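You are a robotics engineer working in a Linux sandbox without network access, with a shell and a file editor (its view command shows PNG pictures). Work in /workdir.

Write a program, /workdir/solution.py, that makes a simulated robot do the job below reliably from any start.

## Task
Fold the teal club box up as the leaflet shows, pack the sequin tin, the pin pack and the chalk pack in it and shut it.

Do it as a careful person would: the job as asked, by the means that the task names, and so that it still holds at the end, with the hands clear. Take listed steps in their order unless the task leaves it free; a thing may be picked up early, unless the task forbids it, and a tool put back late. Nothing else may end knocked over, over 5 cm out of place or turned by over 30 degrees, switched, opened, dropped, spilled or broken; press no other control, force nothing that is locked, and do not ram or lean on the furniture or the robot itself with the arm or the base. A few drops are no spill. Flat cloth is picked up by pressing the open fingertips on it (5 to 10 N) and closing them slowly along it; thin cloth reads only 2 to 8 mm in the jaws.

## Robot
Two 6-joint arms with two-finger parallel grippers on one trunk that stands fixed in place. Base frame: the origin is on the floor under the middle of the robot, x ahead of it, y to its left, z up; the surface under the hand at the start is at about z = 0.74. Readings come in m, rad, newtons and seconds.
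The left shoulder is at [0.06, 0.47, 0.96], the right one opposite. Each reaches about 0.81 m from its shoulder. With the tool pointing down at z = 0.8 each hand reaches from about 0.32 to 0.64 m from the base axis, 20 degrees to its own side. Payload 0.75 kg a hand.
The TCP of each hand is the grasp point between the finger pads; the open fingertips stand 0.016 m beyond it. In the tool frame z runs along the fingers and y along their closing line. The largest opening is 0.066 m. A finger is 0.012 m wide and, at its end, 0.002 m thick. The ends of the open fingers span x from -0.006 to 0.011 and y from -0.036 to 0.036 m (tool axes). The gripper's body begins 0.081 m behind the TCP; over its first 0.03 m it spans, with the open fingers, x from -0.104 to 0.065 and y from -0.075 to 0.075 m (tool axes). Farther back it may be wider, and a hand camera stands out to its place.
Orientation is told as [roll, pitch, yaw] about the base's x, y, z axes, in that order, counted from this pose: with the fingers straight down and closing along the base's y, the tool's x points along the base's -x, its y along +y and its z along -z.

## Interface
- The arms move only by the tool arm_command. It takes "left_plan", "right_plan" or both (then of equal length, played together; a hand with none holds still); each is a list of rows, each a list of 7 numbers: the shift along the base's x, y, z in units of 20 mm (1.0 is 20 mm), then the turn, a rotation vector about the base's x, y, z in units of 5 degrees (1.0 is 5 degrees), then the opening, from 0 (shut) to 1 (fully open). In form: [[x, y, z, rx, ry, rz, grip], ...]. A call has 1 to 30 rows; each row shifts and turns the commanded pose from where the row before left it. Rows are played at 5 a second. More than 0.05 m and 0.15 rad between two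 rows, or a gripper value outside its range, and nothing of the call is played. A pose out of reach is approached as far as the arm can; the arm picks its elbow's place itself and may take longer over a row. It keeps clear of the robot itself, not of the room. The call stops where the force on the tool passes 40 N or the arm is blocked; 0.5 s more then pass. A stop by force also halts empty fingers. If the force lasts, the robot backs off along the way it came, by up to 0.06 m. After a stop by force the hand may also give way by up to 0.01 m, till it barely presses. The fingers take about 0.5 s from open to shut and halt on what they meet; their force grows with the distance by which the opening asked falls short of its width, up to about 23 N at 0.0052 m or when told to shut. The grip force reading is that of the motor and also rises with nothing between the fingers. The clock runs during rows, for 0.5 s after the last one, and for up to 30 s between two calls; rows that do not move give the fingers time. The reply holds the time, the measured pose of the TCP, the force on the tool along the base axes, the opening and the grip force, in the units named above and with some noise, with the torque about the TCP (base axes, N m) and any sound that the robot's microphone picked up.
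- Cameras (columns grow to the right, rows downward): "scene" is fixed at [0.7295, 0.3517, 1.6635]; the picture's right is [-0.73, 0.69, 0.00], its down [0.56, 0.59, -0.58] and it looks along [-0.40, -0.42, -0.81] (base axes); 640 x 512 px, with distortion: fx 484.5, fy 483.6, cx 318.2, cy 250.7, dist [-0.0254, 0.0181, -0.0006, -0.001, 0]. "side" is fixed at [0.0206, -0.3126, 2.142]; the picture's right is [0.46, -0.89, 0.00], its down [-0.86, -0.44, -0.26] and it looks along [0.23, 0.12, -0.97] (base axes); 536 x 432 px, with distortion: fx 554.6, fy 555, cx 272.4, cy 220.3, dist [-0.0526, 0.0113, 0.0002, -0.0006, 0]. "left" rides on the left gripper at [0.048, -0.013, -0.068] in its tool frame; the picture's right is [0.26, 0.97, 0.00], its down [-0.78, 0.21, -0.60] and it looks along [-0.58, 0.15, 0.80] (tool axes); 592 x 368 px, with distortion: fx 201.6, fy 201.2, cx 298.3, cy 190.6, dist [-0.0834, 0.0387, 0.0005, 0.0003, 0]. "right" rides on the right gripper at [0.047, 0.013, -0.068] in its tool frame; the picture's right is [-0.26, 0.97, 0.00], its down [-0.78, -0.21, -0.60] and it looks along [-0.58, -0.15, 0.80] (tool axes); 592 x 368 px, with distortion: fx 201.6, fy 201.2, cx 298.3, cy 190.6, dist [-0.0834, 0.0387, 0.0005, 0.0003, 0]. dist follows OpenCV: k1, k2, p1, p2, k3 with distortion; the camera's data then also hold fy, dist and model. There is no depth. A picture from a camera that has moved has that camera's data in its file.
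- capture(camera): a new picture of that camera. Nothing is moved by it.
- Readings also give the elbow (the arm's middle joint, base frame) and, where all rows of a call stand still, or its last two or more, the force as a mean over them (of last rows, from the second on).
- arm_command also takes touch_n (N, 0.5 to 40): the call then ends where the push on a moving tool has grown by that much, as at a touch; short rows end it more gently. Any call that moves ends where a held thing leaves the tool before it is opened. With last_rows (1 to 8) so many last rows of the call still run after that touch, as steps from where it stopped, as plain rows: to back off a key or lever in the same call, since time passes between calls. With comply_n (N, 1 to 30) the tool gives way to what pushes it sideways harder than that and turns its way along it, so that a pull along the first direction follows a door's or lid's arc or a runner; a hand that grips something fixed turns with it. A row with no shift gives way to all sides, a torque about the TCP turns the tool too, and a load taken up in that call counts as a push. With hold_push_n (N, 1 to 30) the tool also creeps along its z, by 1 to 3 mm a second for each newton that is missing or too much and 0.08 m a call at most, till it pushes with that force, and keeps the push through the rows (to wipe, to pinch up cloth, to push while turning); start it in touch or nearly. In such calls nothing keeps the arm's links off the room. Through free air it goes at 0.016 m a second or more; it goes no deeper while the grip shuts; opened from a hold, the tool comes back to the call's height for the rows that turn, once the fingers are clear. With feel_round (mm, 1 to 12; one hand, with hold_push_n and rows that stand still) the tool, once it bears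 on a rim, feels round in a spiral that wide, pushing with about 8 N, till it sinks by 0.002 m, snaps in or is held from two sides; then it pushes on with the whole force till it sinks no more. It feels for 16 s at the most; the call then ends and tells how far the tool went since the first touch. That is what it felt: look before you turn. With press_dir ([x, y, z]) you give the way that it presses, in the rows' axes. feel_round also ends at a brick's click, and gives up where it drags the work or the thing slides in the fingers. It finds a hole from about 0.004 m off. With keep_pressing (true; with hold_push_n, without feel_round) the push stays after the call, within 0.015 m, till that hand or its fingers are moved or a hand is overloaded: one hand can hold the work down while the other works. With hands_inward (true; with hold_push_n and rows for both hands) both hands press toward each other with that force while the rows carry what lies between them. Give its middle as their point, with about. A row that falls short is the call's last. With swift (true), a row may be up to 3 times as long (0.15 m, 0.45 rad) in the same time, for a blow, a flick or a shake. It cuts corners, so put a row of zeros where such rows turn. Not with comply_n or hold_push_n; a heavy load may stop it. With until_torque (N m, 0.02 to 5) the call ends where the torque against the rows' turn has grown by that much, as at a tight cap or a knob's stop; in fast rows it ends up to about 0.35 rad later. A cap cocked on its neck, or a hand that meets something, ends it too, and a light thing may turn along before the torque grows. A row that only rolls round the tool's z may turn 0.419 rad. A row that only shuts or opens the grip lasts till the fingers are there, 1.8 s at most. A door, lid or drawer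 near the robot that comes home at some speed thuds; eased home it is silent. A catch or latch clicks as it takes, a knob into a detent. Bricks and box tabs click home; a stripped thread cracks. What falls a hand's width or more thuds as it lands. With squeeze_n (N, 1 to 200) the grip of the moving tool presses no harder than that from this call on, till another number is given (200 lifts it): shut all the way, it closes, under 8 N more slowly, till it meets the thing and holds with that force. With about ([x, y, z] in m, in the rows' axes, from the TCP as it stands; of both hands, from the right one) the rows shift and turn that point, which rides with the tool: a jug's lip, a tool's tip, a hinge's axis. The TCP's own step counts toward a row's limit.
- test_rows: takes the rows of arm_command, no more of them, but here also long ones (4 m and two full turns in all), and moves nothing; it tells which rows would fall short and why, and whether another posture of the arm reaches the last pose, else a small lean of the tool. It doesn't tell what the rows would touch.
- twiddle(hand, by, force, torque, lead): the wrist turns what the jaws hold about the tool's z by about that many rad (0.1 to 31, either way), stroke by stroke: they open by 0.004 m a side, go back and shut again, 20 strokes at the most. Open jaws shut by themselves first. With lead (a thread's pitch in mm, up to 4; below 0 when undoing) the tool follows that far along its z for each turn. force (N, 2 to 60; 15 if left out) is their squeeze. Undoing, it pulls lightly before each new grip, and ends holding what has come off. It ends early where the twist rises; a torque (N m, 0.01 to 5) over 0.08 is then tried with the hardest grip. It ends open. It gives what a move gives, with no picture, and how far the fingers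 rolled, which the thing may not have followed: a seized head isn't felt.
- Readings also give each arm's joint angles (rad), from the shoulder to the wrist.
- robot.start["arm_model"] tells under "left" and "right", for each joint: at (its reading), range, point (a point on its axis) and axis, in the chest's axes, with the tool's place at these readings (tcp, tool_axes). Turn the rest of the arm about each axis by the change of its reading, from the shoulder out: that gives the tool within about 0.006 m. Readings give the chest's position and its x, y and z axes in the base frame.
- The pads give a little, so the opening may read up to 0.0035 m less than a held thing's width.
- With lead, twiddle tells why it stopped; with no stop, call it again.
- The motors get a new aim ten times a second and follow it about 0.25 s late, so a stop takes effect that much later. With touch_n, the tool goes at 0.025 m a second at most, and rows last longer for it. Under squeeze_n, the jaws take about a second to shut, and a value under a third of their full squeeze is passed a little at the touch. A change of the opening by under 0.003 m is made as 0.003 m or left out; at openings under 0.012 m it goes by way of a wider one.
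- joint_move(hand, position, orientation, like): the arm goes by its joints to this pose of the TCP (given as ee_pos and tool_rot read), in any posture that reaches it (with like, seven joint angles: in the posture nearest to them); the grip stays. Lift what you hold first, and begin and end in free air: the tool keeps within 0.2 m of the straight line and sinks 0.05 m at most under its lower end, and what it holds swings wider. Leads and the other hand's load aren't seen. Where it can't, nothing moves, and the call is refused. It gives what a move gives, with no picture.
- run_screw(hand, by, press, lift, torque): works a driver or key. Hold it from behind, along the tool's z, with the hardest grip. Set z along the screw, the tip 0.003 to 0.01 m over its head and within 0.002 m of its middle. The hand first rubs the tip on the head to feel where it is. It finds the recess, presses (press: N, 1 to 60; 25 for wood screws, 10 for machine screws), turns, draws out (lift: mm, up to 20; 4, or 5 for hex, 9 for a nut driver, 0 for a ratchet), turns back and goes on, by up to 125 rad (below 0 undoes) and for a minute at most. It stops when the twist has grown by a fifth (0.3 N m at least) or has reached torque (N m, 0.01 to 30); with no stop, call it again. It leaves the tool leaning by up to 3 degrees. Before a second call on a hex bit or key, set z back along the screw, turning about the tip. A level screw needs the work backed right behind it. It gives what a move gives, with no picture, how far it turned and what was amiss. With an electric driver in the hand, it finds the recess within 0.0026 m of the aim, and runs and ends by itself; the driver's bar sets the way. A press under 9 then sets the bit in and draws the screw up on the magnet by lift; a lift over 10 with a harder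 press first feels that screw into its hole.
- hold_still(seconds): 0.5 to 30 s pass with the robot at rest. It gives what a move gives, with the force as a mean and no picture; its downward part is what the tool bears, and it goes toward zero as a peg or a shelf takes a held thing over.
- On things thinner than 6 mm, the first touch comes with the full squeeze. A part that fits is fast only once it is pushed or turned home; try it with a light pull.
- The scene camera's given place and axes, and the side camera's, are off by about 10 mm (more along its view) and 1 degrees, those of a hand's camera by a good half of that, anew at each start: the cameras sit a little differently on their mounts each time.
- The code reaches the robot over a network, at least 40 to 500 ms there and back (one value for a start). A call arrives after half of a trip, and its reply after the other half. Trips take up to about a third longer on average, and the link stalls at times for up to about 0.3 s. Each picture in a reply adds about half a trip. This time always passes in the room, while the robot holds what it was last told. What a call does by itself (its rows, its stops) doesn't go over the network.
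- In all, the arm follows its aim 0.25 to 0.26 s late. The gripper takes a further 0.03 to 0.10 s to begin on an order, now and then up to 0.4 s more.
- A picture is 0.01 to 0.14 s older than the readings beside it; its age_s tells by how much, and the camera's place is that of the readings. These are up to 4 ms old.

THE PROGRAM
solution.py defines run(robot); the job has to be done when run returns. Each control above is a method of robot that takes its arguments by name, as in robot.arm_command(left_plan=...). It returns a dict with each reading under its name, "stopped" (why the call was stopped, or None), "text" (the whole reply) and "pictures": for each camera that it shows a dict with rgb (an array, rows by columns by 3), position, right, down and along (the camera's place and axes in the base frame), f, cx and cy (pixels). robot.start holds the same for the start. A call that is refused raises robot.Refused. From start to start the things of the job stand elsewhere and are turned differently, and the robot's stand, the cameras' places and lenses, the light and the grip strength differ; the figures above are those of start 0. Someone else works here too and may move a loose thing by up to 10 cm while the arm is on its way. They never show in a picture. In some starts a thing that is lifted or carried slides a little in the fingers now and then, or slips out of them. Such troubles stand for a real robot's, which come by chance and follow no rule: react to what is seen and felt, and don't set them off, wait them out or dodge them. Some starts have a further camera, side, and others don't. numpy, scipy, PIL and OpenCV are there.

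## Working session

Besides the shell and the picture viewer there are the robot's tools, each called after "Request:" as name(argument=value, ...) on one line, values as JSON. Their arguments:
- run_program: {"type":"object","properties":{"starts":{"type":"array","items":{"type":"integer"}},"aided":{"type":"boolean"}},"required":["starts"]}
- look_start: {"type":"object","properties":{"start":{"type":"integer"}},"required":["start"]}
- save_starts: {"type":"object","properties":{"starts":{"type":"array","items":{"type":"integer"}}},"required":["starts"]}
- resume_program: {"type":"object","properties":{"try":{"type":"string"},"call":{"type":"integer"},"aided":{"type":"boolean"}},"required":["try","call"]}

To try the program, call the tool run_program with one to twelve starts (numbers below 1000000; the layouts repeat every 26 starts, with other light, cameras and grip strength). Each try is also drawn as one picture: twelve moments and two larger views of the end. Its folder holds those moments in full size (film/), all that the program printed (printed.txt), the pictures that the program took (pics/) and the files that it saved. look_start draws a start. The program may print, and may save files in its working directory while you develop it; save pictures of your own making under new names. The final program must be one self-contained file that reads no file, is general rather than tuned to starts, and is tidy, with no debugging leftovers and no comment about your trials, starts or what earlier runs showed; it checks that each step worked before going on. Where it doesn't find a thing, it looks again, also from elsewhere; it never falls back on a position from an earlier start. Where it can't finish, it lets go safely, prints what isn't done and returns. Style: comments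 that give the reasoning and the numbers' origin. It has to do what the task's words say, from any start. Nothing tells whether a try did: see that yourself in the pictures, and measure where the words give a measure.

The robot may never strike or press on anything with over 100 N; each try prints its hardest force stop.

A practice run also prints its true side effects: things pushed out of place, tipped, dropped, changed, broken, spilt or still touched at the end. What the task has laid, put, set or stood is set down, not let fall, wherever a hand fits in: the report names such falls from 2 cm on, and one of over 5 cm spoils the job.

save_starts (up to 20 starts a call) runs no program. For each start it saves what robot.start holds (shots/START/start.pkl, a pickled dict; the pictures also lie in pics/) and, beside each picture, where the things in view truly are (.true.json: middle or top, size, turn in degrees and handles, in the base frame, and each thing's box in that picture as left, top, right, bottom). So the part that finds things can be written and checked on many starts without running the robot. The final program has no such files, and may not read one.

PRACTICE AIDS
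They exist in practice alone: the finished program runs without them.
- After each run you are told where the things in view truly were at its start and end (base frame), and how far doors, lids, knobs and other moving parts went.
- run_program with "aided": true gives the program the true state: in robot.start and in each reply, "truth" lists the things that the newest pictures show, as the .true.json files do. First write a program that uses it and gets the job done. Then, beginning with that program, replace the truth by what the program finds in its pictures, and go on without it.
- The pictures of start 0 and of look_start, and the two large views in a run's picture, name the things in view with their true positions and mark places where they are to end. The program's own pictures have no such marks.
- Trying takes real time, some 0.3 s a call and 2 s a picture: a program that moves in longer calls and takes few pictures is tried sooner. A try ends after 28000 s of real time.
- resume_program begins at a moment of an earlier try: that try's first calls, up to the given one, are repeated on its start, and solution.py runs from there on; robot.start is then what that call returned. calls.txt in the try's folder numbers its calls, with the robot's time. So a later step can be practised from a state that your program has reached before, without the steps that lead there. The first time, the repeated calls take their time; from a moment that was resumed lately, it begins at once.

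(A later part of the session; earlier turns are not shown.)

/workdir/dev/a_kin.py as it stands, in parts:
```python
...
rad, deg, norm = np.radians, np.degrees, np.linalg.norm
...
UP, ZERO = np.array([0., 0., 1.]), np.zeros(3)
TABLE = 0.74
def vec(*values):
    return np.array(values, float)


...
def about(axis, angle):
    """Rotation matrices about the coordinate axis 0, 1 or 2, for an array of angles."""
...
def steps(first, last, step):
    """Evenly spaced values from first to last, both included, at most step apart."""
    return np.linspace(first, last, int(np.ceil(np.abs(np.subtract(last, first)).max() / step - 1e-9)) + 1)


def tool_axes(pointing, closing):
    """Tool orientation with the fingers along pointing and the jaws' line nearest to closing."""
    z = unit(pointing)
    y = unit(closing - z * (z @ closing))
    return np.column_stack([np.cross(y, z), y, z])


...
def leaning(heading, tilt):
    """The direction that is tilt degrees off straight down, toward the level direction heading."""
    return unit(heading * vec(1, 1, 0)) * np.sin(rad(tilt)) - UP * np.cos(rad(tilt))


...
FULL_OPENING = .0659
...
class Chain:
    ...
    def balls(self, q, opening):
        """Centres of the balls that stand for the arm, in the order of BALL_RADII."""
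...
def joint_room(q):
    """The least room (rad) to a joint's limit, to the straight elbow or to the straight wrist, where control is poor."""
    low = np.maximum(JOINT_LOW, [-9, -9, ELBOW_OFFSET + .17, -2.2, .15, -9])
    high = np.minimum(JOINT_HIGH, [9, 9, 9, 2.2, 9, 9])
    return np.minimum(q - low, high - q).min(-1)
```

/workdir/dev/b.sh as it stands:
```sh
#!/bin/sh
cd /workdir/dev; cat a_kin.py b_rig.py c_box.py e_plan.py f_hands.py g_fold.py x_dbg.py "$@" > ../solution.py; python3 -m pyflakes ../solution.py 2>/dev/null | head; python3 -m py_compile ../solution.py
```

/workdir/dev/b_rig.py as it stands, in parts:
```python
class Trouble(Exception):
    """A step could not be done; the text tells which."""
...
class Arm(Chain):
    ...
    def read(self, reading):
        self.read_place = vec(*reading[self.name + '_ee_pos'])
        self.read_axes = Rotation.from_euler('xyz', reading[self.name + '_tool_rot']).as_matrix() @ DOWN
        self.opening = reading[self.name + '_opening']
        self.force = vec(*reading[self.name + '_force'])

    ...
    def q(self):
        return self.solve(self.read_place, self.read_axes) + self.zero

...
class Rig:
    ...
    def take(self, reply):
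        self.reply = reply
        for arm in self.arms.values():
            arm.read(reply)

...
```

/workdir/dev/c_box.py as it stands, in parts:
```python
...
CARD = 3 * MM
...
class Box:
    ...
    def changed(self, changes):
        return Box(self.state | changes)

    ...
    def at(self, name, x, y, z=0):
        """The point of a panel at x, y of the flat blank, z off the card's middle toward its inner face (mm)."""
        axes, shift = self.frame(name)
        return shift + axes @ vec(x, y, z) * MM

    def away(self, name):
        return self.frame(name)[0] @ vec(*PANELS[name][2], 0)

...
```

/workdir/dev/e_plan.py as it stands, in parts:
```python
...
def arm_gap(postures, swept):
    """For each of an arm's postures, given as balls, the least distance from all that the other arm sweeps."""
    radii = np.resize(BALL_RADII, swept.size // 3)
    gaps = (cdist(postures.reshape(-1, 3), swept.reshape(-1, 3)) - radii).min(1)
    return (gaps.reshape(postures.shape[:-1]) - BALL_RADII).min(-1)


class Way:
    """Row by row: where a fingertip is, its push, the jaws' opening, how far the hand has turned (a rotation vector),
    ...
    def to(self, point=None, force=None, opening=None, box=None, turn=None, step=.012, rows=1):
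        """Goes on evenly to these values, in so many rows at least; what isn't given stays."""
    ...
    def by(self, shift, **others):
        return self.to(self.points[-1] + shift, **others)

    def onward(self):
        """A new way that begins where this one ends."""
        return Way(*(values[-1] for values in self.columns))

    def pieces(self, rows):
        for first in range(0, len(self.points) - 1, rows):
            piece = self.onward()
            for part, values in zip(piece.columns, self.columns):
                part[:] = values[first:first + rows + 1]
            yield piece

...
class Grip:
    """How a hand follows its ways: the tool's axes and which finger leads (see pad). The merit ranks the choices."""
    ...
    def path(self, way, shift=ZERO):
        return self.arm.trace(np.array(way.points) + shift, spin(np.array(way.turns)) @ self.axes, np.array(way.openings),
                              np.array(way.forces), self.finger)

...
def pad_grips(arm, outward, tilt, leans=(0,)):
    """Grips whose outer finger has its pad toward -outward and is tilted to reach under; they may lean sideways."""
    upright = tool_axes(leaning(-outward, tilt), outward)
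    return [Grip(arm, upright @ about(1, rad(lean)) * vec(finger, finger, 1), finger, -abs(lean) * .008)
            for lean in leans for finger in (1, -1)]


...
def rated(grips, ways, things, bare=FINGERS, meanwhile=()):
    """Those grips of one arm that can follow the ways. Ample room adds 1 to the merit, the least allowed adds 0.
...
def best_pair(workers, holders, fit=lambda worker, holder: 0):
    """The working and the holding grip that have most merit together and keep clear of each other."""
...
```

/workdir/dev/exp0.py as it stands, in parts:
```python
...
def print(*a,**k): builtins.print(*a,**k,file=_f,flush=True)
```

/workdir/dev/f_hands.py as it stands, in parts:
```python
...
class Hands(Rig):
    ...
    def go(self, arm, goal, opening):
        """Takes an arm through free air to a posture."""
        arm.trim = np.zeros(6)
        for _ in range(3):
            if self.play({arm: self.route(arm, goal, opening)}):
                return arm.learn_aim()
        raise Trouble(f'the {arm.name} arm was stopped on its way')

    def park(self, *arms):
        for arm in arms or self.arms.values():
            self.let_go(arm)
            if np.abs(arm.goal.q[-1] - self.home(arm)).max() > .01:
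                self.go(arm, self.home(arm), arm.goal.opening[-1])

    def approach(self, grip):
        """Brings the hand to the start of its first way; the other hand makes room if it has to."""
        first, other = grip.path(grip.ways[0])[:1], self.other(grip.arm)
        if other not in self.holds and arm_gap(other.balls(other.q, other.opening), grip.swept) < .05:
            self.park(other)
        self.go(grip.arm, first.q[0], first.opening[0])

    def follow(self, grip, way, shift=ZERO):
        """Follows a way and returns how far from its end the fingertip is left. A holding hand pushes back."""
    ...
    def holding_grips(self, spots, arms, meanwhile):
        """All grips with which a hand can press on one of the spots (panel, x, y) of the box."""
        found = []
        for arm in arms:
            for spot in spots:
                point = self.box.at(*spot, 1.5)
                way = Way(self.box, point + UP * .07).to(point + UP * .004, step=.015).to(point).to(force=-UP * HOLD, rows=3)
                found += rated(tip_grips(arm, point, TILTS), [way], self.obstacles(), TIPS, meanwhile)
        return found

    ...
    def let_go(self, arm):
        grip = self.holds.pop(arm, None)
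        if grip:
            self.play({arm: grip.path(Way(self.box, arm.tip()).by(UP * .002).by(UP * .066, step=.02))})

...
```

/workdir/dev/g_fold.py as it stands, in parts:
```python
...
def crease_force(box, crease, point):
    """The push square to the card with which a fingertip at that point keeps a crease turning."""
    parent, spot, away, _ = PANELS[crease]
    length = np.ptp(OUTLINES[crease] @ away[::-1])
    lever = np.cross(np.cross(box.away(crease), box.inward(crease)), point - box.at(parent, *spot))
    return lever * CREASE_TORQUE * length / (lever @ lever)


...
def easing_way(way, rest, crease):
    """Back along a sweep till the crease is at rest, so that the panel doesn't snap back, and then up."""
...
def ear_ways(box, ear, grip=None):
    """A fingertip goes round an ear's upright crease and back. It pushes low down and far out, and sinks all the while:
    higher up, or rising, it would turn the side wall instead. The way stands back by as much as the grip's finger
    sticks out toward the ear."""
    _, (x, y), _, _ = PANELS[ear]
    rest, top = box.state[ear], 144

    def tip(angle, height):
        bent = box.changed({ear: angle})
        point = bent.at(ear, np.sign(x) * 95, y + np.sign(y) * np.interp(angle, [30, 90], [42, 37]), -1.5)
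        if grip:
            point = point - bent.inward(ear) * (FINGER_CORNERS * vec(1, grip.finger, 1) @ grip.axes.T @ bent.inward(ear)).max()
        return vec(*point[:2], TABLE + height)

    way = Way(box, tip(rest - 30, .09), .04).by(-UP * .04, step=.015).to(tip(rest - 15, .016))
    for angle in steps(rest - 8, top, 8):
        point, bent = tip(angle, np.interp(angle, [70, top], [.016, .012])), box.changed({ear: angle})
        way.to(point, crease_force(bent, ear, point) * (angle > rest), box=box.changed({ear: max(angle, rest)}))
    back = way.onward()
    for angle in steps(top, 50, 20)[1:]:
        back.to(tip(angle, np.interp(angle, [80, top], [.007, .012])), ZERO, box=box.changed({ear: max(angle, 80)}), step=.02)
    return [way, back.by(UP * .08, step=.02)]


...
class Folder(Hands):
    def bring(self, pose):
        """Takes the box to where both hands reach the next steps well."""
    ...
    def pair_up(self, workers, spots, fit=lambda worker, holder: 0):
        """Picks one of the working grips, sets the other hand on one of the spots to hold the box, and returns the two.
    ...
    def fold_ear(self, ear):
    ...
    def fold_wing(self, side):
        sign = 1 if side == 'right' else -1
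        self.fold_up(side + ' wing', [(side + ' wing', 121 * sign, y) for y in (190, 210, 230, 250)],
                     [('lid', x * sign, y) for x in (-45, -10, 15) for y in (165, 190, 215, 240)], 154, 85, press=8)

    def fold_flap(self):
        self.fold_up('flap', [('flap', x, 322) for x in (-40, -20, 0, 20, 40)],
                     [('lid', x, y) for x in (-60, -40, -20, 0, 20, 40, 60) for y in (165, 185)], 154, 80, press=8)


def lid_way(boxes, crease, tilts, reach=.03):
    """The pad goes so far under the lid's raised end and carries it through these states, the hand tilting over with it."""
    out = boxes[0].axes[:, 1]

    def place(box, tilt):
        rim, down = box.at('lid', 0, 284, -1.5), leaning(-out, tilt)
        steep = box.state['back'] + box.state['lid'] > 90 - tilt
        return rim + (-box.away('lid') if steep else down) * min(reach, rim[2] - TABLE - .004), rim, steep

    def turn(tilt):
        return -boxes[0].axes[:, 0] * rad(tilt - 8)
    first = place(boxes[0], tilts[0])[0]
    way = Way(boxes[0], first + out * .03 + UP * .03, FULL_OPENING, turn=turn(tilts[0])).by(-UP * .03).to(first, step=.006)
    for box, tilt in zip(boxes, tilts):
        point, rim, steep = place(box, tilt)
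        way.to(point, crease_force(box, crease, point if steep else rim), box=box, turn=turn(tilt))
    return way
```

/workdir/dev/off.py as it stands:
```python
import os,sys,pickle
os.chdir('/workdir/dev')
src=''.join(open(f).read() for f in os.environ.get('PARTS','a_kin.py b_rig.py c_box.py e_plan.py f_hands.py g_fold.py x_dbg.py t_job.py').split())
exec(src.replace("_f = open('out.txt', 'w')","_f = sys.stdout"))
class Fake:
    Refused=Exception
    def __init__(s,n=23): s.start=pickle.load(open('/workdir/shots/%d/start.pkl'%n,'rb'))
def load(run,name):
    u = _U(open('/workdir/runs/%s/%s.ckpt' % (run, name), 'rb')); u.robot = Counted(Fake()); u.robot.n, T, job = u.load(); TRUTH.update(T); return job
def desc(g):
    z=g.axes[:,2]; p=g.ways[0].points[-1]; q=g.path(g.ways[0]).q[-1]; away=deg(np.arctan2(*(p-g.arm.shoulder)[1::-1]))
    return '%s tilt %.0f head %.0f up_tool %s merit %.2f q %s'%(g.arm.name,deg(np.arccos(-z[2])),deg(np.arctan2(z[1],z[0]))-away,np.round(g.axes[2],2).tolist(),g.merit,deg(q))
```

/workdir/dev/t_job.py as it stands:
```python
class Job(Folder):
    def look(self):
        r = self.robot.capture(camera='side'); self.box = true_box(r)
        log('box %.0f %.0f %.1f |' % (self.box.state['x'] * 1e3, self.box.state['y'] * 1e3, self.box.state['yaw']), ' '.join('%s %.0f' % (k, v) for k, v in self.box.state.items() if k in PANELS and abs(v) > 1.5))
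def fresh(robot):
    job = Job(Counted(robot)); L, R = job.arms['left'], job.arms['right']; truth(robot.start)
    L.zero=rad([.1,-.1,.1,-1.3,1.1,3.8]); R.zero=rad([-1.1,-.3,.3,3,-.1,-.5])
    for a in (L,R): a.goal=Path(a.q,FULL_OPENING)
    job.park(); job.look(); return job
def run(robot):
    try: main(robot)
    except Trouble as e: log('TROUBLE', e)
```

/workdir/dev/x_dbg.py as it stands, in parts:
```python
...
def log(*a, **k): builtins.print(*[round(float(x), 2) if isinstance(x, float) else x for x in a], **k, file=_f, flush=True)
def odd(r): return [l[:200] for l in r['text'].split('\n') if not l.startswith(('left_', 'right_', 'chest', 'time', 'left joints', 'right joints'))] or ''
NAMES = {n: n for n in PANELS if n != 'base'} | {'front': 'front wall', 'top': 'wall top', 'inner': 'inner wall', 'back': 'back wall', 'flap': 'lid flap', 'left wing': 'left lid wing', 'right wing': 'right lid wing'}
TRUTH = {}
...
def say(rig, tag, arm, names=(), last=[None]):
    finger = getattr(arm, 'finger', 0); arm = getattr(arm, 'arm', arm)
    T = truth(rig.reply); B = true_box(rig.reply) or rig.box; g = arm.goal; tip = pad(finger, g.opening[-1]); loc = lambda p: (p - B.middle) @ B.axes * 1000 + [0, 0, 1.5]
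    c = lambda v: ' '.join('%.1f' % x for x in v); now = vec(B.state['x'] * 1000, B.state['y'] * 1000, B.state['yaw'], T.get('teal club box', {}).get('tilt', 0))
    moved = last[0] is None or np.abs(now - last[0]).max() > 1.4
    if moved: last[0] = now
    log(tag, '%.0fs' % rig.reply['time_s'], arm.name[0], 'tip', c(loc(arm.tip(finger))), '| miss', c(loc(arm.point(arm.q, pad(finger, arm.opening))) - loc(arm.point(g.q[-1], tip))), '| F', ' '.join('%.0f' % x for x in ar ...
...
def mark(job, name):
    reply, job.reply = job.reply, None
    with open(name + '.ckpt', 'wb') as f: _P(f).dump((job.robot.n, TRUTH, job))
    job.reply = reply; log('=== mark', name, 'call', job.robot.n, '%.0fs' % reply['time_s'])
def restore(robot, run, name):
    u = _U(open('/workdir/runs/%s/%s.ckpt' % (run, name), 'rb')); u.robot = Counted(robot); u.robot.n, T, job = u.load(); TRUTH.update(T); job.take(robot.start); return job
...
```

```bash
cd /workdir; cat $(ls -d runs/*/ | tail -1)out.txt
```

```text
[np.float64(0.6789191429597893)] [np.float64(0.03234962662091946)]
pair 1 144 1.27 left 0.68 0.59 42.22
hold 719s r tip -24.5 -21.9 2.2 | miss 0.5 -1.9 -0.8 | F 2 1 22 |  | box 419.8 -132.0 6.0 0.0
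sweep 0 723s l tip -1.8 293.6 6.7 | miss -1.8 2.9 -0.4 | F -1 2 1 | -0.0 8.4 95.4 101.6 101.4 77.3 80.4
sweep 3 725s l tip 1.5 269.1 10.3 | miss 1.5 4.3 1.1 | F -2 1 1 | -0.0 10.4 95.4 101.6 101.4 77.3 80.4
sweep 18 727s l tip 1.2 240.6 52.8 | miss 1.2 2.6 2.5 | F -0 2 -2 | 6.0 23.7 95.4 101.6 101.4 77.3 80.4
sweep 33 729s l tip 0.5 208.5 99.1 | miss 0.5 3.0 0.3 | F -0 1 -3 | 14.3 34.6 95.4 101.6 101.4 77.3 80.4
sweep 47 730s l tip -0.0 172.2 130.1 | miss -0.0 2.6 -1.0 | F -1 2 0 | 18.6 51.5 95.4 101.6 101.4 77.3 80.6
sweep 62 732s l tip -1.1 133.6 149.1 | miss -1.1 2.8 -0.9 | F -1 4 -0 | 19.0 70.0 95.4 101.6 101.4 77.3 80.7
sweep 77 734s l tip -1.2 90.5 156.2 | miss -1.2 2.3 -1.4 | F -3 4 0 | 18.4 87.8 95.4 101.5 101.3 77.3 80.7
sweep 92 736s l tip 3.8 49.3 153.2 | miss 4.0 3.9 -0.0 | F -3 5 2 | 18.4 86.1 95.4 102.8 103.2 134.4 134.7
dwell 740s l tip 3.8 48.6 152.7 | miss 4.0 3.2 -0.5 | F 0 4 -0 | 18.4 86.2 95.4 103.9 104.2 133.3 133.8
box 420 -132 6.0 | front 90 top 82 inner 98 back 17 lid 50 flap 95 right side 89 right front ear 90 right back ear 133 right wing 102 left side 90 left front ear 90 left back ear 81 left wing 101
=== mark lid call 217 753s
```

```bash
cd /workdir/dev; python3 - <<'EOF'
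s=open('g_fold.py').read()
s=s.replace("rest, top = box.state[ear], 144","rest, top = box.state[ear], 160")
open('g_fold.py','w').write(s)
EOF
cat > t6.py <<'EOF'
def main(robot):
    job = restore(robot,'039_start23','rolled'); L, R = job.arms['left'], job.arms['right']; box=job.box
    job.fold_ear('right back ear'); job.fold_ear('left back ear'); mark(job,'ears2')
    job.bring(vec(.418,-.135,6)); mark(job,'p3')
    job.fold_flap(); mark(job,'flap')
    job.fold_wing('right'); mark(job,'wing')
    job.fold_wing('left'); mark(job,'wings')
EOF
python3 - <<'EOF'
s=open('/workdir/dev/g_fold.py').read()
s=s.replace("for y in (165, 190, 215, 240)], 154, 85, press=8)","for y in (165, 190, 215, 240)], 146, 80)")
s=s.replace("for y in (165, 185)], 154, 80, press=8)","for y in (165, 185)], 160, 80, press=12)")
open('/workdir/dev/g_fold.py','w').write(s)
EOF
./b.sh t_job.py t6.py
```

```text
(no output)
```

Request:
resume_program(try="039_start23", call=121, aided=true)

```text
start 23: the program ran to its end; ended at 646 s after 68 calls; force stops 1, the hardest at 43 N; side effects: club box lid is still touched; picture: runs/050_start23/film.png
truly, at the start (base frame, m): teal club box middle [0.392, -0.147, 0.741], turned -6.0 degrees; sequin tin middle [0.557, -0.383, 0.75], turned -59.0 degrees; teal club box inside top [0.392, -0.145, 0.743], turned -6.0 degrees; pin pack middle [0.311, -0.419, 0.75], turned -86.0 degrees; chalk pack middle [0.303, 0.243, 0.749], turned -34.0 degrees; teal club box left lid wing middle [0.313, 0.071, 0.741], turned to 0.0 degrees (shut 90.0, open 0.0); teal club box left back ear middle [0.293, -0.031, 0.741], turned to 0.0 degrees (shut 90.0, open 0.0); teal club box lid middle [0.413, 0.058, 0.741], turned to 0.0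 degrees (shut 90.0, open 0.0); teal club box back wall middle [0.403, -0.042, 0.741], turned to -0.0 degrees (shut 90.0, open 0.0); teal club box inner wall middle [0.376, -0.306, 0.741], turned to 0.0 degrees (shut 90.0, open 0.0); teal club box left side middle [0.282, -0.136, 0.741], turned to 0.0 degrees (shut 90.0, open 0.0); teal club box lid flap middle [0.423, 0.154, 0.741], turned to 0.0 degrees (shut 90.0, open 0.0); teal club box wall top middle [0.378, -0.28, 0.741], turned to -0.0 degrees (shut 90.0, open 0.0); teal club box front wall middle [0.381, -0.252, 0.741], turned to -0.0 degrees (shut 90.0, open 0.0); teal club box right front ear middle [0.491, -0.265, 0.741], turned to -0.0 degrees (shut 90.0, open 0.0); teal club box right lid wing middle [0.513, 0.051, 0.741], turned to 0.0 degrees (shut 90.0, open 0.0)
truly, at the end (base frame, m): teal club box middle [0.417, -0.134, 0.742], turned 6.0 degrees; sequin tin middle [0.557, -0.383, 0.75], turned -59.0 degrees; teal club box inside top [0.417, -0.132, 0.743], turned 6.0 degrees; pin pack middle [0.311, -0.419, 0.75], turned -86.0 degrees; chalk pack middle [0.284, 0.246, 0.749], turned -40.0 degrees; teal club box right lid wing middle [0.478, 0.082, 0.76], turned to 91.3 degrees (shut 90.0, open 0.0); teal club box lid middle [0.397, 0.071, 0.741], turned to 0.1 degrees (shut 90.0, open 0.0); teal club box left lid wing middle [0.314, 0.066, 0.76], turned to 86.5 degrees (shut 90.0, open 0.0); teal club box lid flap middle [0.39, 0.144, 0.761], turned to 101.0 degrees (shut 90.0, open 0.0); teal club box back wall middle [0.406, -0.029, 0.742], turned to -0.1 degrees (shut 90.0, open 0.0); teal club box right back ear middle [0.469, -0.052, 0.766], turned to 92.9 degrees (shut 90.0, open 0.0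); teal club box left back ear middle [0.35, -0.066, 0.766], turned to 98.1 degrees (shut 90.0, open 0.0); teal club box right side middle [0.503, -0.126, 0.766], turned to 88.8 degrees (shut 90.0, open 0.0); teal club box left side middle [0.33, -0.142, 0.766], turned to 89.0 degrees (shut 90.0, open 0.0); teal club box inner wall middle [0.424, -0.208, 0.767], turned to 97.4 degrees (shut 90.0, open 0.0); teal club box wall top middle [0.424, -0.212, 0.79], turned to 81.6 degrees (shut 90.0, open 0.0)
truly, parts that move: teal club box left lid wing turns from 90 (shut) to 0 (open) degrees: 0 at the start, 0 to 149 on the way, 86.5 at the end; teal club box left back ear turns from 90 (shut) to 0 (open) degrees: 0 at the start, 0 to 172 on the way, 98.1 at the end; teal club box lid turns from 90 (shut) to 0 (open) degrees: 0 at the start, 0 to 0.1 on the way, 0.1 at the end; teal club box back wall turns from 90 (shut) to 0 (open) degrees: -0 at the start, -0.2 to -0 on the way, -0.1 at the end; teal club box inner wall turns from 90 (shut) to 0 (open) degrees: 0 at the start, 0 to 97.5 on the way, 97.4 at the end; teal club box left side turns from 90 (shut) to 0 (open) degrees: 0 at the start, 0 to 89.8 on the way, 89 at the end; teal club box lid flap turns from 90 (shut) to 0 (open) degrees: 0 at the start, 0 to 172 on the way, 101 at the end; teal club box wall top turns from 90 (shut) to 0 (open) degrees: -0 at the start, -0 to 81.6 on the way, 81.6 at the end
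```

```bash
cd /workdir; cat $(ls -d runs/*/ | tail -1)out.txt
```

```text
pair 6 770 1.51 left 0.63 1.0 42.56
hold 424s r tip 2.3 -1.5 1.7 | miss 2.3 -1.5 -1.3 | F 2 -0 22 |  | box 401.2 -65.2 0.7 0.0
ear 435s l tip 53.9 53.0 12.2 | miss 0.9 1.1 0.2 | F -4 3 3 | 162.9 88.6
box 402 -66 -0.1 | front 90 top 82 inner 98 right side 89 right front ear 90 right back ear 93 left side 90 left front ear 90 left back ear 80
pair 13 1077 1.42 left 0.86 0.9 90.34
STOP stopped in row 10 (right hand): the force on the tool passed its limit at 43 N (the readings are from after th
hold 449s r tip 1.0 -79.6 47.6 | miss 0.0 0.0 0.0 | F 1 0 -1 |  | box 408.8 -59.4 0.2 0.0 stops so far: 1, the hardest at 43 N stopped in row 10 (right hand): the force on the tool passed its limit at 43 N (the readings are from after the stop); the commanded pose is now the measured one
ear 462s l tip -52.1 49.8 10.7 | miss 1.3 1.3 -1.3 | F 0 4 2 | 172.0 89.5 | box 406.6 -60.6 1.7 0.0 stops so far: 1, the hardest at 43 N
box 407 -61 1.7 | front 90 top 82 inner 98 right side 89 right front ear 90 right back ear 93 left side 89 left front ear 90 left back ear 98
=== mark ears2 call 139 465s
shift 479s r tip -87.1 -34.6 26.8 | miss -0.2 0.4 1.8 | F -0 -0 1 | 88.8 89.0 stops so far: 1, the hardest at 43 N
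shift 482s r tip -85.7 -34.4 28.0 | miss 1.5 1.4 3.1 | F 1 1 -2 | 88.8 89.0 | box 418.0 -133.8 6.3 1.0 stops so far: 1, the hardest at 43 N
shift 486s r tip -86.1 -36.2 97.3 | miss 1.0 -0.4 2.3 | F -1 0 -2 | 88.8 89.0 stops so far: 1, the hardest at 43 N
box 418 -134 6.1 | front 90 top 82 inner 97 right side 89 right front ear 90 right back ear 93 left side 89 left front ear 90 left back ear 98
=== mark p3 call 146 486s
pair 10 1240 0.26 left 1.0 0.66 25.19
hold 511s r tip -61.2 162.3 0.8 | miss -1.1 -2.7 -2.2 | F -3 -3 22 |  stops so far: 1, the hardest at 43 N
touch 519s l tip -20.6 324.1 0.7 | miss -1.4 2.2 0.6 | F 2 14 5 | 0.0 stops so far: 1, the hardest at 43 N
lift 523s l tip -21.0 316.7 24.6 | miss -0.7 0.9 -1.8 | F 3 12 4 | 36.4 stops so far: 1, the hardest at 43 N
dwell 540s l tip -22.0 258.8 6.8 | miss -1.0 -2.5 -5.5 | F 3 3 10 | 172.0 stops so far: 1, the hardest at 43 N
box 417 -134 5.7 | front 90 top 82 inner 97 flap 101 right side 89 right front ear 90 right back ear 93 left side 89 left front ear 90 left back ear 98
=== mark flap call 160 542s
pair 5 1023 0.6 left 0.78 0.8 29.38
hold 562s r tip -46.0 213.8 1.5 | miss -1.0 -1.2 -1.7 | F -1 -2 20 |  stops so far: 1, the hardest at 43 N
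touch 572s l tip 119.9 248.8 0.7 | miss -1.1 -1.2 0.4 | F 11 2 2 | 0.1 stops so far: 1, the hardest at 43 N
lift 576s l tip 111.9 248.7 26.5 | miss -0.6 -0.6 0.4 | F 14 2 5 | 39.9 stops so far: 1, the hardest at 43 N
dwell 592s l tip 54.1 246.9 15.4 | miss -7.7 -2.6 -1.9 | F 2 1 2 | 156.3 stops so far: 1, the hardest at 43 N
box 417 -134 5.9 | front 90 top 82 inner 97 flap 101 right side 89 right front ear 90 right back ear 93 right wing 91 left side 89 left front ear 90 left back ear 98
=== mark wing call 175 595s
pair 10 1876 -0.58 left 0.78 0.27 16.25
hold 614s r tip 45.4 214.3 1.5 | miss 1.1 -0.6 -1.4 | F 2 2 17 |  stops so far: 1, the hardest at 43 N
touch 622s l tip -122.5 251.5 0.6 | miss -0.6 2.2 0.4 | F -13 4 2 | 0.0 stops so far: 1, the hardest at 43 N
lift 627s l tip -116.8 251.2 22.2 | miss -2.5 1.9 -3.6 | F -13 3 1 | 32.6 stops so far: 1, the hardest at 43 N
dwell 643s l tip -61.5 250.8 16.9 | miss 2.9 1.3 -0.2 | F -4 0 3 | 149.0 stops so far: 1, the hardest at 43 N
box 417 -134 5.5 | front 90 top 82 inner 97 flap 101 right side 89 right front ear 90 right back ear 93 right wing 91 left side 89 left front ear 90 left back ear 98 left wing 86
=== mark wings call 189 645s
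```

```bash
cd /workdir/dev; sed -i "s/if not l.startswith(('left_',/if not l.startswith(('stops so', 'left_',/" x_dbg.py; cat > t6.py <<'EOF'
def main(robot):
    job = restore(robot,'050_start23','wings'); L, R = job.arms['left'], job.arms['right']; box=job.box
    N=['back','lid','flap','right wing','left wing','right back ear','left back ear']
    job.let_go(R)
    out=box.axes[:,1]; edge=('lid',0,284)
    foot=box.at(*edge,-1.5)
    down=Way(box, foot+out*.01+UP*.06, FULL_OPENING).by(-UP*.057)
    touch=down.onward().to(foot,-out*6,step=.003).to(rows=3)
    lift=touch.onward()
    for a in steps(0,36,3):
        b=box.changed({'lid':a}); p=b.at(*edge,-1.5); lift.to(p,crease_force(b,'lid',p)-b.away('lid')*6,box=b)
    off=lift.onward().to(rows=2).by(out*.012,force=ZERO,rows=3)
    ws=rated(pad_grips(L,out,8),[down,touch,lift,off],[])
    w,h=job.pair_up(ws,[('base',x,y) for x in (-25,) for y in (-20,)])
    job.approach(w)
    for way in w.ways: job.follow(w,way); say(job,'pry',w,N)
    job.look(); mark(job,'pried'); box=job.box
    A=steps(0,92,3)
    sweep=lid_way([box.changed({'back':a,'lid':8+a*.1}) for a in A],'back',np.interp(A,[10,80],[35,50]),.045); ease=easing_way(sweep,55,'back')
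    ws=rated(pad_grips(L,out,8),[sweep,ease],[]); log([g.merit for g in ws], [arm_gap(R.balls(R.q,0),g.swept) for g in ws])
    w,h=job.pair_up(ws,[('base',x,y) for x in (-45,-25,0,25) for y in (-40,-20,0)])
    job.approach(w)
    for p in sweep.pieces(5):
        job.follow(w,p); say(job,'sweep %.0f'%p.boxes[-1].state['back'],w,N)
        if TRUTH['lid']['now']>65: break
    else:
        job.take(job.robot.hold_still(seconds=4)); say(job,'dwell',w,N); mark(job,'up')
        job.follow(w,ease); job.look(); job.park(); mark(job,'lid')
EOF
./b.sh t_job.py t6.py
```

```text
(no output)
```

Request:
resume_program(try="050_start23", call=189, aided=true)

```text
start 23: the program ran to its end; ended at 722 s after 29 calls; force stops 1, the hardest at 43 N; side effects: none; picture: runs/051_start23/film.png
truly, at the start (base frame, m): teal club box middle [0.392, -0.147, 0.741], turned -6.0 degrees; sequin tin middle [0.557, -0.383, 0.75], turned -59.0 degrees; teal club box inside top [0.392, -0.145, 0.743], turned -6.0 degrees; pin pack middle [0.311, -0.419, 0.75], turned -86.0 degrees; chalk pack middle [0.303, 0.243, 0.749], turned -34.0 degrees; teal club box left lid wing middle [0.313, 0.071, 0.741], turned to 0.0 degrees (shut 90.0, open 0.0); teal club box left back ear middle [0.293, -0.031, 0.741], turned to 0.0 degrees (shut 90.0, open 0.0); teal club box lid middle [0.413, 0.058, 0.741], turned to 0.0 degrees (shut 90.0, open 0.0); teal club box back wall middle [0.403, -0.042, 0.741], turned to -0.0 degrees (shut 90.0, open 0.0); teal club box inner wall middle [0.376, -0.306, 0.741], turned to 0.0 degrees (shut 90.0, open 0.0); teal club box left side middle [0.282, -0.136, 0.741], turned to 0.0 degrees (shut 90.0, open 0.0); teal club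 box lid flap middle [0.423, 0.154, 0.741], turned to 0.0 degrees (shut 90.0, open 0.0); teal club box wall top middle [0.378, -0.28, 0.741], turned to -0.0 degrees (shut 90.0, open 0.0); teal club box front wall middle [0.381, -0.252, 0.741], turned to -0.0 degrees (shut 90.0, open 0.0); teal club box right front ear middle [0.491, -0.265, 0.741], turned to -0.0 degrees (shut 90.0, open 0.0); teal club box right lid wing middle [0.513, 0.051, 0.741], turned to 0.0 degrees (shut 90.0, open 0.0)
truly, at the end (base frame, m): teal club box middle [0.417, -0.135, 0.741], turned 5.0 degrees; sequin tin middle [0.557, -0.383, 0.75], turned -59.0 degrees; teal club box inside top [0.417, -0.133, 0.743], turned 5.0 degrees; pin pack middle [0.311, -0.419, 0.75], turned -86.0 degrees; chalk pack middle [0.284, 0.246, 0.749], turned -40.0 degrees; white lead middle [0.38, 0.503, 0.743]; teal club box wall top middle [0.424, -0.213, 0.79], turned to 81.6 degrees (shut 90.0, open 0.0); teal club box front wall middle [0.424, -0.216, 0.766], turned to 89.5 degrees (shut 90.0, open 0.0); teal club box inner wall middle [0.424, -0.209, 0.767], turned to 97.4 degrees (shut 90.0, open 0.0); white plug middle [0.359, 0.599, 0.746], turned 0.0 degrees; white plug middle [0.401, 0.599, 0.746], turned 0.0 degrees; teal club box left side middle [0.33, -0.142, 0.766], turned to 89.0 degrees (shut 90.0, open 0.0); teal club box lid flap middle [0.4, 0.055, 0.904], turned to 100.9 degrees (shut 90.0, open 0.0); teal club box right side middle [0.504, -0.127, 0.766], turned to 88.8 degrees (shut 90.0, open 0.0); teal club box left back ear middle [0.35, -0.066, 0.766], turned to 98.1 degrees (shut 90.0, open 0.0); teal club box lid middle [0.403, 0.028, 0.834], turned to 15.7 degrees (shut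 90.0, open 0.0)
truly, parts that move: teal club box left lid wing turns from 90 (shut) to 0 (open) degrees: 0 at the start, 0 to 149 on the way, 86.5 at the end; teal club box left back ear turns from 90 (shut) to 0 (open) degrees: 0 at the start, 0 to 172 on the way, 98.1 at the end; teal club box lid turns from 90 (shut) to 0 (open) degrees: 0 at the start, 0 to 34.4 on the way, 15.7 at the end; teal club box back wall turns from 90 (shut) to 0 (open) degrees: -0 at the start, -0.2 to 83.1 on the way, 38.7 at the end; teal club box inner wall turns from 90 (shut) to 0 (open) degrees: 0 at the start, 0 to 97.5 on the way, 97.4 at the end; teal club box left side turns from 90 (shut) to 0 (open) degrees: 0 at the start, 0 to 89.8 on the way, 89 at the end; teal club box lid flap turns from 90 (shut) to 0 (open) degrees: 0 at the start, 0 to 172 on the way, 100.9 at the end; teal club box wall top turns from 90 (shut) to 0 (open) degrees: -0 at the start, -0 to 81.6 on the way, 81.6 at the end
```

```bash
cd /workdir; cat $(ls -d runs/*/ | tail -1)out.txt
```

```text
pair 2 62 1.94 left 1.0 0.94 59.68
hold 660s r tip -25.7 -20.8 1.8 | miss -0.5 -0.7 -1.2 | F 0 1 18 |  | box 417.0 -133.8 5.7 0.0
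pry 665s l tip -0.0 292.8 3.3 | miss -1.0 -1.0 0.4 | F 1 -1 0 | 0.0 -0.0 101.0 91.3 86.5 92.9 98.1
pry 667s l tip -3.2 285.5 0.8 | miss -2.8 1.5 0.9 | F -2 8 -0 | 0.0 0.0 101.0 91.3 86.5 92.9 98.1
pry 670s l tip -3.6 257.0 91.3 | miss -1.2 1.1 0.6 | F -1 8 3 | 2.9 32.3 101.0 91.3 86.5 92.9 98.1
pry 672s l tip -2.9 265.7 92.3 | miss -0.4 -2.2 1.6 | F 1 -2 -2 | -0.0 6.8 100.9 91.3 86.5 92.9 98.1
box 417 -134 5.0 | front 90 top 82 inner 97 lid 7 flap 101 right side 89 right front ear 90 right back ear 93 right wing 91 left side 89 left front ear 90 left back ear 98 left wing 86
=== mark pried call 199 672s
[np.float64(0.8345823052500843)] [np.float64(0.03208879999143223)]
pair 1 154 1.45 left 0.83 0.62 52.26
hold 688s r tip -46.5 -20.0 2.0 | miss -1.5 0.0 -1.0 | F 1 2 18 | 
sweep 0 693s l tip -1.7 292.5 6.3 | miss -1.7 1.8 -0.8 | F -2 1 1 | -0.0 6.8 100.9 91.3 86.5 92.9 98.1
sweep 3 695s l tip 1.7 269.5 7.9 | miss 1.7 4.5 -1.3 | F -1 5 3 | -0.0 9.4 100.9 91.3 86.5 92.9 98.1
sweep 18 696s l tip 0.6 239.5 51.0 | miss 0.6 1.3 0.8 | F 1 2 -1 | 6.9 22.5 100.9 91.3 86.5 92.9 98.1
sweep 33 698s l tip 0.8 207.4 98.5 | miss 0.8 1.7 -0.3 | F 0 0 -2 | 17.5 30.5 100.9 91.3 86.5 92.9 98.1
sweep 47 700s l tip 0.9 171.2 130.4 | miss 0.9 1.3 -0.7 | F -2 3 0 | 32.6 33.9 100.9 91.3 86.5 92.9 98.1
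sweep 62 702s l tip 0.6 131.2 149.2 | miss 0.6 0.2 -0.8 | F -2 4 0 | 48.6 34.4 100.9 91.3 86.5 92.9 98.1
sweep 77 703s l tip -1.2 88.8 156.1 | miss -1.3 0.3 -1.4 | F -2 3 0 | 64.5 34.4 100.9 91.3 86.5 92.9 98.1
sweep 92 705s l tip -0.4 46.0 150.9 | miss -0.5 0.5 -2.3 | F -1 4 1 | 81.4 33.1 100.9 91.3 86.5 92.9 98.1
dwell 710s l tip -0.4 45.1 151.2 | miss -0.4 -0.4 -2.0 | F -2 4 1 | 83.1 31.1 100.9 91.3 86.5 92.9 98.1
=== mark up call 213 710s
box 417 -135 5.0 | front 90 top 82 inner 97 back 44 lid 16 flap 101 right side 89 right front ear 90 right back ear 93 right wing 91 left side 89 left front ear 90 left back ear 98 left wing 86
=== mark lid call 218 722s
```

```bash
cd /workdir/dev; python3 - <<'EOF'
s=open('f_hands.py').read()
s=s.replace('''                point = self.box.at(*spot, 1.5)
                way = Way(self.box, point + UP * .07)''','''                point = self.box.at(*spot) + UP * CARD / 2
                way = Way(self.box, point + UP * .07)''')
open('f_hands.py','w').write(s)
s=open('g_fold.py').read()
i=s.index("def lid_way")
s=s[:i]+'''def lid_way(boxes, tilts, reaches):
    """The pad goes under the lid's raised end and carries it through these states, the hand tilting over with it."""
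    out = boxes[0].axes[:, 1]

    def place(box, tilt, reach):
        rim, down = box.at('lid', 0, 284, -1.5), leaning(-out, tilt)
        steep = box.state['back'] + box.state['lid'] > 90 - tilt
        point = rim + (-box.away('lid') if steep else down) * min(reach, rim[2] - TABLE - .004)
        return point, crease_force(box, 'back' if box.state['back'] < 90 else 'lid', point if steep else rim)

    def turn(tilt):
        return -boxes[0].axes[:, 0] * rad(tilt - 8)
    first = place(boxes[0], tilts[0], reaches[0])[0]
    way = Way(boxes[0], first + out * .04 + UP * .02, FULL_OPENING, turn=turn(tilts[0])).by(-UP * .02).to(first, step=.008)
    for box, tilt, reach in zip(boxes, tilts, reaches):
        way.to(*place(box, tilt, reach), box=box, turn=turn(tilt))
    return way
'''
open('g_fold.py','w').write(s)
EOF
cat > t6.py <<'EOF'
def shutway(box):
    b0,l0=box.state['back'],box.state['lid']
    A=steps(b0+l0,180,3); back=np.interp(A,[b0+l0,122],[b0,92])
    return lid_way([box.changed({'back':b,'lid':a-min(b,90)}) for a,b in zip(A,back)],np.interp(A,[50,90,140,180],[45,50,50,40]),np.interp(A,[50,80,122,180],[.04,.05,.07,.04]))
def main(robot):
    job = restore(robot,'051_start23','lid'); L, R = job.arms['left'], job.arms['right']
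    N=['back','lid','flap','right wing','left wing','right back ear','left back ear']
    job.bring(vec(.41,-.04,5)); job.park(); mark(job,'p4'); box=job.box
    out=box.axes[:,1]
    sweep=shutway(box)
    ws=rated(pad_grips(L,out,8),[sweep],[]); log([g.merit for g in ws])
    w,h=job.pair_up(ws,[('top',x,-131.5) for x in (-50,-25,0,25,50)])
    job.approach(w)
    for p in sweep.pieces(5):
        job.follow(w,p); b=p.boxes[-1].state; say(job,'sweep %.0f %.0f'%(b['back'],b['lid']),w,N)
    mark(job,'down')
    p=sweep.onward().to(force=-UP*12-out*3,rows=4).to(rows=3); job.follow(w,p); say(job,'press',w,N)
    job.take(job.robot.hold_still(seconds=4)); say(job,'dwell',w,N)
    job.follow(w,p.onward().by(UP*.004,force=ZERO,rows=3)); say(job,'ease',w,N)
    job.follow(w,p.onward().by(UP*.03,force=ZERO,rows=3)); say(job,'ease',w,N)
    job.take(job.robot.hold_still(seconds=4)); say(job,'wait',w,N); job.look()
EOF
./b.sh t_job.py t6.py
cat > o1.py <<'EOF'
exec(open('/workdir/dev/off.py').read()); exec(open('t6.py').read())
job=load('051_start23','lid'); L=job.arms['left']; box=job.box
for y in (-.09,-.04,0):
    job.box=box=box.changed({'y':y,'x':.41}); sweep=shutway(box)
    gs=pad_grips(L,box.axes[:,1],8); ws=rated(gs,[sweep],[]); print(y,np.array([g.merit for g in gs])*10,np.array([joint_room(g.path(sweep).q).min() for g in gs])*10)
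    job.hold=lambda g:print(desc(g))
    try: job.pair_up(ws,[('top',x,-131.5) for x in (-50,-25,0,25,50)])
    except Trouble as e: print(e)
EOF
python3 o1.py
```

```text
-0.09 [ 3.3 -3.1] [ 0.8 -0.8]
pair 1 351 1.1 left 0.33 0.77 41.19
right tilt 40 head 25 up_tool [0.45, 0.45, -0.77] merit 0.77 q [ 32.5  20.1 130.6 101.3  22.9   3.3]
-0.04 [10. -3.] [ 2.9 -0.9]
pair 1 362 1.72 left 1.0 0.8 42.81
right tilt 40 head 75 up_tool [-0.45, -0.45, -0.77] merit 0.80 q [  26.3   47.8   73.3   44.5   66.5 -156.1]
0 [10.  -2.9] [ 4.  -0.7]
pair 1 365 1.74 left 1.0 0.8 43.74
right tilt 40 head 75 up_tool [-0.45, -0.45, -0.77] merit 0.80 q [  30.1   53.    62.9   43.2   69.9 -151.6]
```

Request:
resume_program(try="051_start23", call=218, aided=true)

```text
start 23: the program ran to its end; ended at 768 s after 18 calls; force stops 1, the hardest at 40 N; side effects: club box front is still touched; club box lid is still touched; club box flap is still touched; picture: runs/052_start23/film.png
truly, at the start (base frame, m): teal club box middle [0.392, -0.147, 0.741], turned -6.0 degrees; sequin tin middle [0.557, -0.383, 0.75], turned -59.0 degrees; teal club box inside top [0.392, -0.145, 0.743], turned -6.0 degrees; pin pack middle [0.311, -0.419, 0.75], turned -86.0 degrees; chalk pack middle [0.303, 0.243, 0.749], turned -34.0 degrees; teal club box left lid wing middle [0.313, 0.071, 0.741], turned to 0.0 degrees (shut 90.0, open 0.0); teal club box left back ear middle [0.293, -0.031, 0.741], turned to 0.0 degrees (shut 90.0, open 0.0); teal club box lid middle [0.413, 0.058, 0.741], turned to 0.0 degrees (shut 90.0, open 0.0); teal club box back wall middle [0.403, -0.042, 0.741], turned to -0.0 degrees (shut 90.0, open 0.0); teal club box inner wall middle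 [0.376, -0.306, 0.741], turned to 0.0 degrees (shut 90.0, open 0.0); teal club box left side middle [0.282, -0.136, 0.741], turned to 0.0 degrees (shut 90.0, open 0.0); teal club box lid flap middle [0.423, 0.154, 0.741], turned to 0.0 degrees (shut 90.0, open 0.0); teal club box wall top middle [0.378, -0.28, 0.741], turned to -0.0 degrees (shut 90.0, open 0.0); teal club box front wall middle [0.381, -0.252, 0.741], turned to -0.0 degrees (shut 90.0, open 0.0); teal club box right front ear middle [0.491, -0.265, 0.741], turned to -0.0 degrees (shut 90.0, open 0.0); teal club box right lid wing middle [0.513, 0.051, 0.741], turned to 0.0 degrees (shut 90.0, open 0.0)
truly, at the end (base frame, m): teal club box middle [0.433, -0.085, 0.741], turned 7.0 degrees; sequin tin middle [0.557, -0.383, 0.75], turned -59.0 degrees; teal club box inside top [0.432, -0.084, 0.743], turned 7.0 degrees; pin pack middle [0.311, -0.419, 0.75], turned -86.0 degrees; chalk pack middle [0.284, 0.246, 0.749], turned -40.0 degrees; teal club box right front ear middle [0.499, -0.156, 0.766], turned to 89.7 degrees (shut 90.0, open 0.0); teal club box lid flap middle [0.434, -0.097, 0.9], turned to 120.3 degrees (shut 90.0, open 0.0); teal club box front wall middle [0.442, -0.167, 0.766], turned to 89.5 degrees (shut 90.0, open 0.0); teal club box inner wall middle [0.442, -0.16, 0.767], turned to 97.4 degrees (shut 90.0, open 0.0); teal club box wall top middle [0.442, -0.163, 0.79], turned to 81.6 degrees (shut 90.0, open 0.0); teal club box lid middle [0.428, -0.047, 0.854], turned to 31.7 degrees (shut 90.0, open 0.0); teal club box right lid wing middle [0.511, -0.054, 0.846], turned to 91.3 degrees (shut 90.0, open 0.0); teal club box left front ear middle [0.385, -0.17, 0.766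], turned to 89.6 degrees (shut 90.0, open 0.0); teal club box left lid wing middle [0.347, -0.074, 0.846], turned to 86.4 degrees (shut 90.0, open 0.0); teal club box right side middle [0.519, -0.075, 0.766], turned to 88.8 degrees (shut 90.0, open 0.0); teal club box back wall middle [0.423, -0.005, 0.766], turned to 91.3 degrees (shut 90.0, open 0.0)
truly, parts that move: teal club box left lid wing turns from 90 (shut) to 0 (open) degrees: 0 at the start, 0 to 86.5 on the way, 86.4 at the end; teal club box left back ear turns from 90 (shut) to 0 (open) degrees: 0 at the start, 0 to 98.1 on the way, 98 at the end; teal club box lid turns from 90 (shut) to 0 (open) degrees: 0 at the start, 0 to 34.4 on the way, 31.7 at the end; teal club box back wall turns from 90 (shut) to 0 (open) degrees: -0 at the start, -0.1 to 91.6 on the way, 91.3 at the end; teal club box inner wall turns from 90 (shut) to 0 (open) degrees: 0 at the start, 0 to 97.4 on the way, 97.4 at the end; teal club box left side turns from 90 (shut) to 0 (open) degrees: 0 at the start, 0 to 89.8 on the way, 89.8 at the end; teal club box lid flap turns from 90 (shut) to 0 (open) degrees: 0 at the start, 0 to 129.7 on the way, 120.3 at the end; teal club box wall top turns from 90 (shut) to 0 (open) degrees: -0 at the start, -0 to 81.6 on the way, 81.6 at the end
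```

```bash
cd /workdir; cat $(ls -d runs/*/ | tail -1)out.txt
```

```text
shift 729s r tip -85.7 -35.2 25.0 | miss 1.3 -0.2 0.0 | F 0 0 1 | 88.8 89.0 | box 417.0 -134.6 5.0 0.0
shift 733s r tip -85.5 -33.8 24.4 | miss -0.1 -2.6 -0.6 | F -1 -2 1 | 88.8 89.8 | box 409.0 -44.2 4.8 0.0
shift 736s r tip -85.7 -31.6 95.2 | miss -0.2 -0.2 0.2 | F -0 -1 -1 | 88.8 89.8
box 409 -44 4.8 | front 90 top 82 inner 97 back 38 lid 16 flap 101 right side 89 right front ear 90 right back ear 93 right wing 91 left side 90 left front ear 90 left back ear 98 left wing 86
=== mark p4 call 224 741s
[np.float64(1.0)]
pair 1 321 1.72 left 1.0 0.8 42.75
hold 749s r tip 40.5 -91.4 23.7 | miss -9.2 -10.5 -27.7 | F 1 -0 0 | 
sweep 38 16 754s l tip -0.4 207.4 121.2 | miss -1.0 1.4 -0.9 | F -1 0 -0 | 38.1 15.4 101.5 91.3 86.4 92.8 98.0
sweep 41 17 755s l tip -1.1 179.7 126.6 | miss -1.7 -0.7 0.4 | F -2 3 0 | 42.6 15.4 101.5 91.3 86.4 92.8 98.0
sweep 53 20 757s l tip -0.0 151.6 140.8 | miss -1.7 -0.0 -0.2 | F -3 2 0 | 42.6 17.7 101.4 91.3 86.4 92.8 98.0 | box 408.9 -50.9 5.2 0.0
sweep 64 23 759s l tip -0.0 115.4 145.7 | miss -2.5 -0.7 0.2 | F -1 2 -0 | 42.6 20.8 101.4 91.3 86.4 92.8 98.0
sweep 76 26 761s l tip 0.8 81.7 138.3 | miss -3.1 -0.6 -1.7 | F -2 3 1 | 76.4 23.2 101.4 91.3 86.4 92.8 98.0
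sweep 88 29 762s l tip 2.5 52.9 128.1 | miss -0.5 0.3 0.8 | F -2 3 2 | 88.9 24.3 109.2 91.3 86.4 92.8 98.0
sweep 92 42 764s l tip 3.1 44.1 125.2 | miss 8.3 4.3 10.4 | F -6 15 15 | 91.4 26.4 120.8 91.3 86.4 92.8 98.0 | box 417.0 -64.4 6.4 0.0
sweep 92 57 766s l tip 3.6 41.3 123.9 | miss 17.7 7.4 23.2 | F -8 21 25 | 91.6 28.3 129.7 91.3 86.4 92.8 98.0 | box 427.3 -78.8 6.9 0.0
STOP stopped in row 5 (left hand): the force on the tool passed its limit at 40 N (the readings are from after the 
TROUBLE the left hand was stopped
```

```bash
cd /workdir/dev; cat > t6.py <<'EOF'
def shutway(box):
    b0,l0=box.state['back'],box.state['lid']; out=box.axes[:,1]
    A=steps(b0+l0,180,3); back=np.interp(A,[b0+l0,118],[b0,91])
    boxes=[box.changed({'back':b,'lid':a-min(b,90)}) for a,b in zip(A,back)]
    reach=np.interp(A,[50,80,118,180],[30,45,75,45]); tilts=np.interp(A,[50,110,180],[50,50,30])
    pts=[b.at('lid',0,284-r,-3.5) for b,r in zip(boxes,reach)]
    way=Way(box,pts[0]+out*.05+UP*.01).to(pts[0]+out*.01,step=.01)
    for b,p,t in zip(boxes,pts,tilts): way.to(p,crease_force(b,'back' if b.state['back']<90 else 'lid',p),box=b,turn=-box.axes[:,0]*rad(t-50))
    return way
def shutgrips(arm,box): return [Grip(arm,tool_axes(leaning(-box.axes[:,1],50),box.axes[:,0])@about(2,rad(r))) for r in range(0,360,90)]
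def stopgrips(arm,box):
    p=box.at('base',0,-85,32); way=Way(box,p-box.axes[:,1]*.015+UP*.06,FULL_OPENING).by(-UP*.06).to(p-box.axes[:,1]*.005,step=.003).to(rows=2)
    return rated([Grip(arm,tool_axes(leaning(box.axes[:,1],t),box.axes[:,0]*s),0,-abs(t-30)*.01) for t in (20,30,40) for s in (1,-1)],[way],[])
def main(robot):
    job = restore(robot,'052_start23','p4'); L, R = job.arms['left'], job.arms['right']
    N=['back','lid','flap','right wing','left wing','right back ear','left back ear']
    box=job.box; out=box.axes[:,1]
    sweep=shutway(box)
    w,h=best_pair(rated(shutgrips(L,box),[sweep],[]),stopgrips(R,box))
    job.approach(h); job.follow(h,h.ways[0]); say(job,'stop',h)
    job.go(L,w.path(sweep).q[0],0.)
    for p in sweep.pieces(5):
        job.follow(w,p); b=p.boxes[-1].state; job.reply['truth']=job.robot.capture(camera='side')['truth']; say(job,'sweep %.0f %.0f'%(b['back'],b['lid']),w,N)
        if norm(L.force)>16: raise Trouble('jam')
    mark(job,'down')
    p=sweep.onward().to(force=-UP*12-out*3,rows=4).to(rows=3); job.follow(w,p); say(job,'press',w,N)
    job.take(job.robot.hold_still(seconds=4)); say(job,'dwell',w,N)
    job.follow(w,p.onward().by(UP*.004,force=ZERO,rows=3)); say(job,'ease',w,N)
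    job.follow(w,p.onward().by(UP*.03,force=ZERO,rows=3)); say(job,'ease',w,N)
    job.take(job.robot.hold_still(seconds=4)); say(job,'wait',w,N); job.look()
EOF
./b.sh t_job.py t6.py
cat > o1.py <<'EOF'
exec(open('/workdir/dev/off.py').read()); exec(open('t6.py').read())
job=load('052_start23','p4'); L=job.arms['left']; R=job.arms['right']; box=job.box
sweep=shutway(box)
gs=shutgrips(L,box); ws=rated(gs,[sweep],[]); print(np.array([g.merit for g in gs])*10,np.array([joint_room(g.path(sweep).q).min() for g in gs])*10)
w,h=best_pair(ws,stopgrips(R,box)); print(desc(w)); print(desc(h))
EOF
python3 o1.py
```

```text
[10.   0.4 10.  10. ] [ 2.9 -0.8  3.   2.9]
pair 4 6 1.9 left 1.0 0.9 50.03
left tilt 50 head -28 up_tool [-0.77, 0.0, -0.64] merit 1.00 q [ 51.9  53.2  58.2  22.7  45.2 -46.1]
right tilt 40 head 51 up_tool [0.64, -0.0, -0.77] merit 0.90 q [ 28.   35.4 104.1  62.8  41.6  63.8]
```

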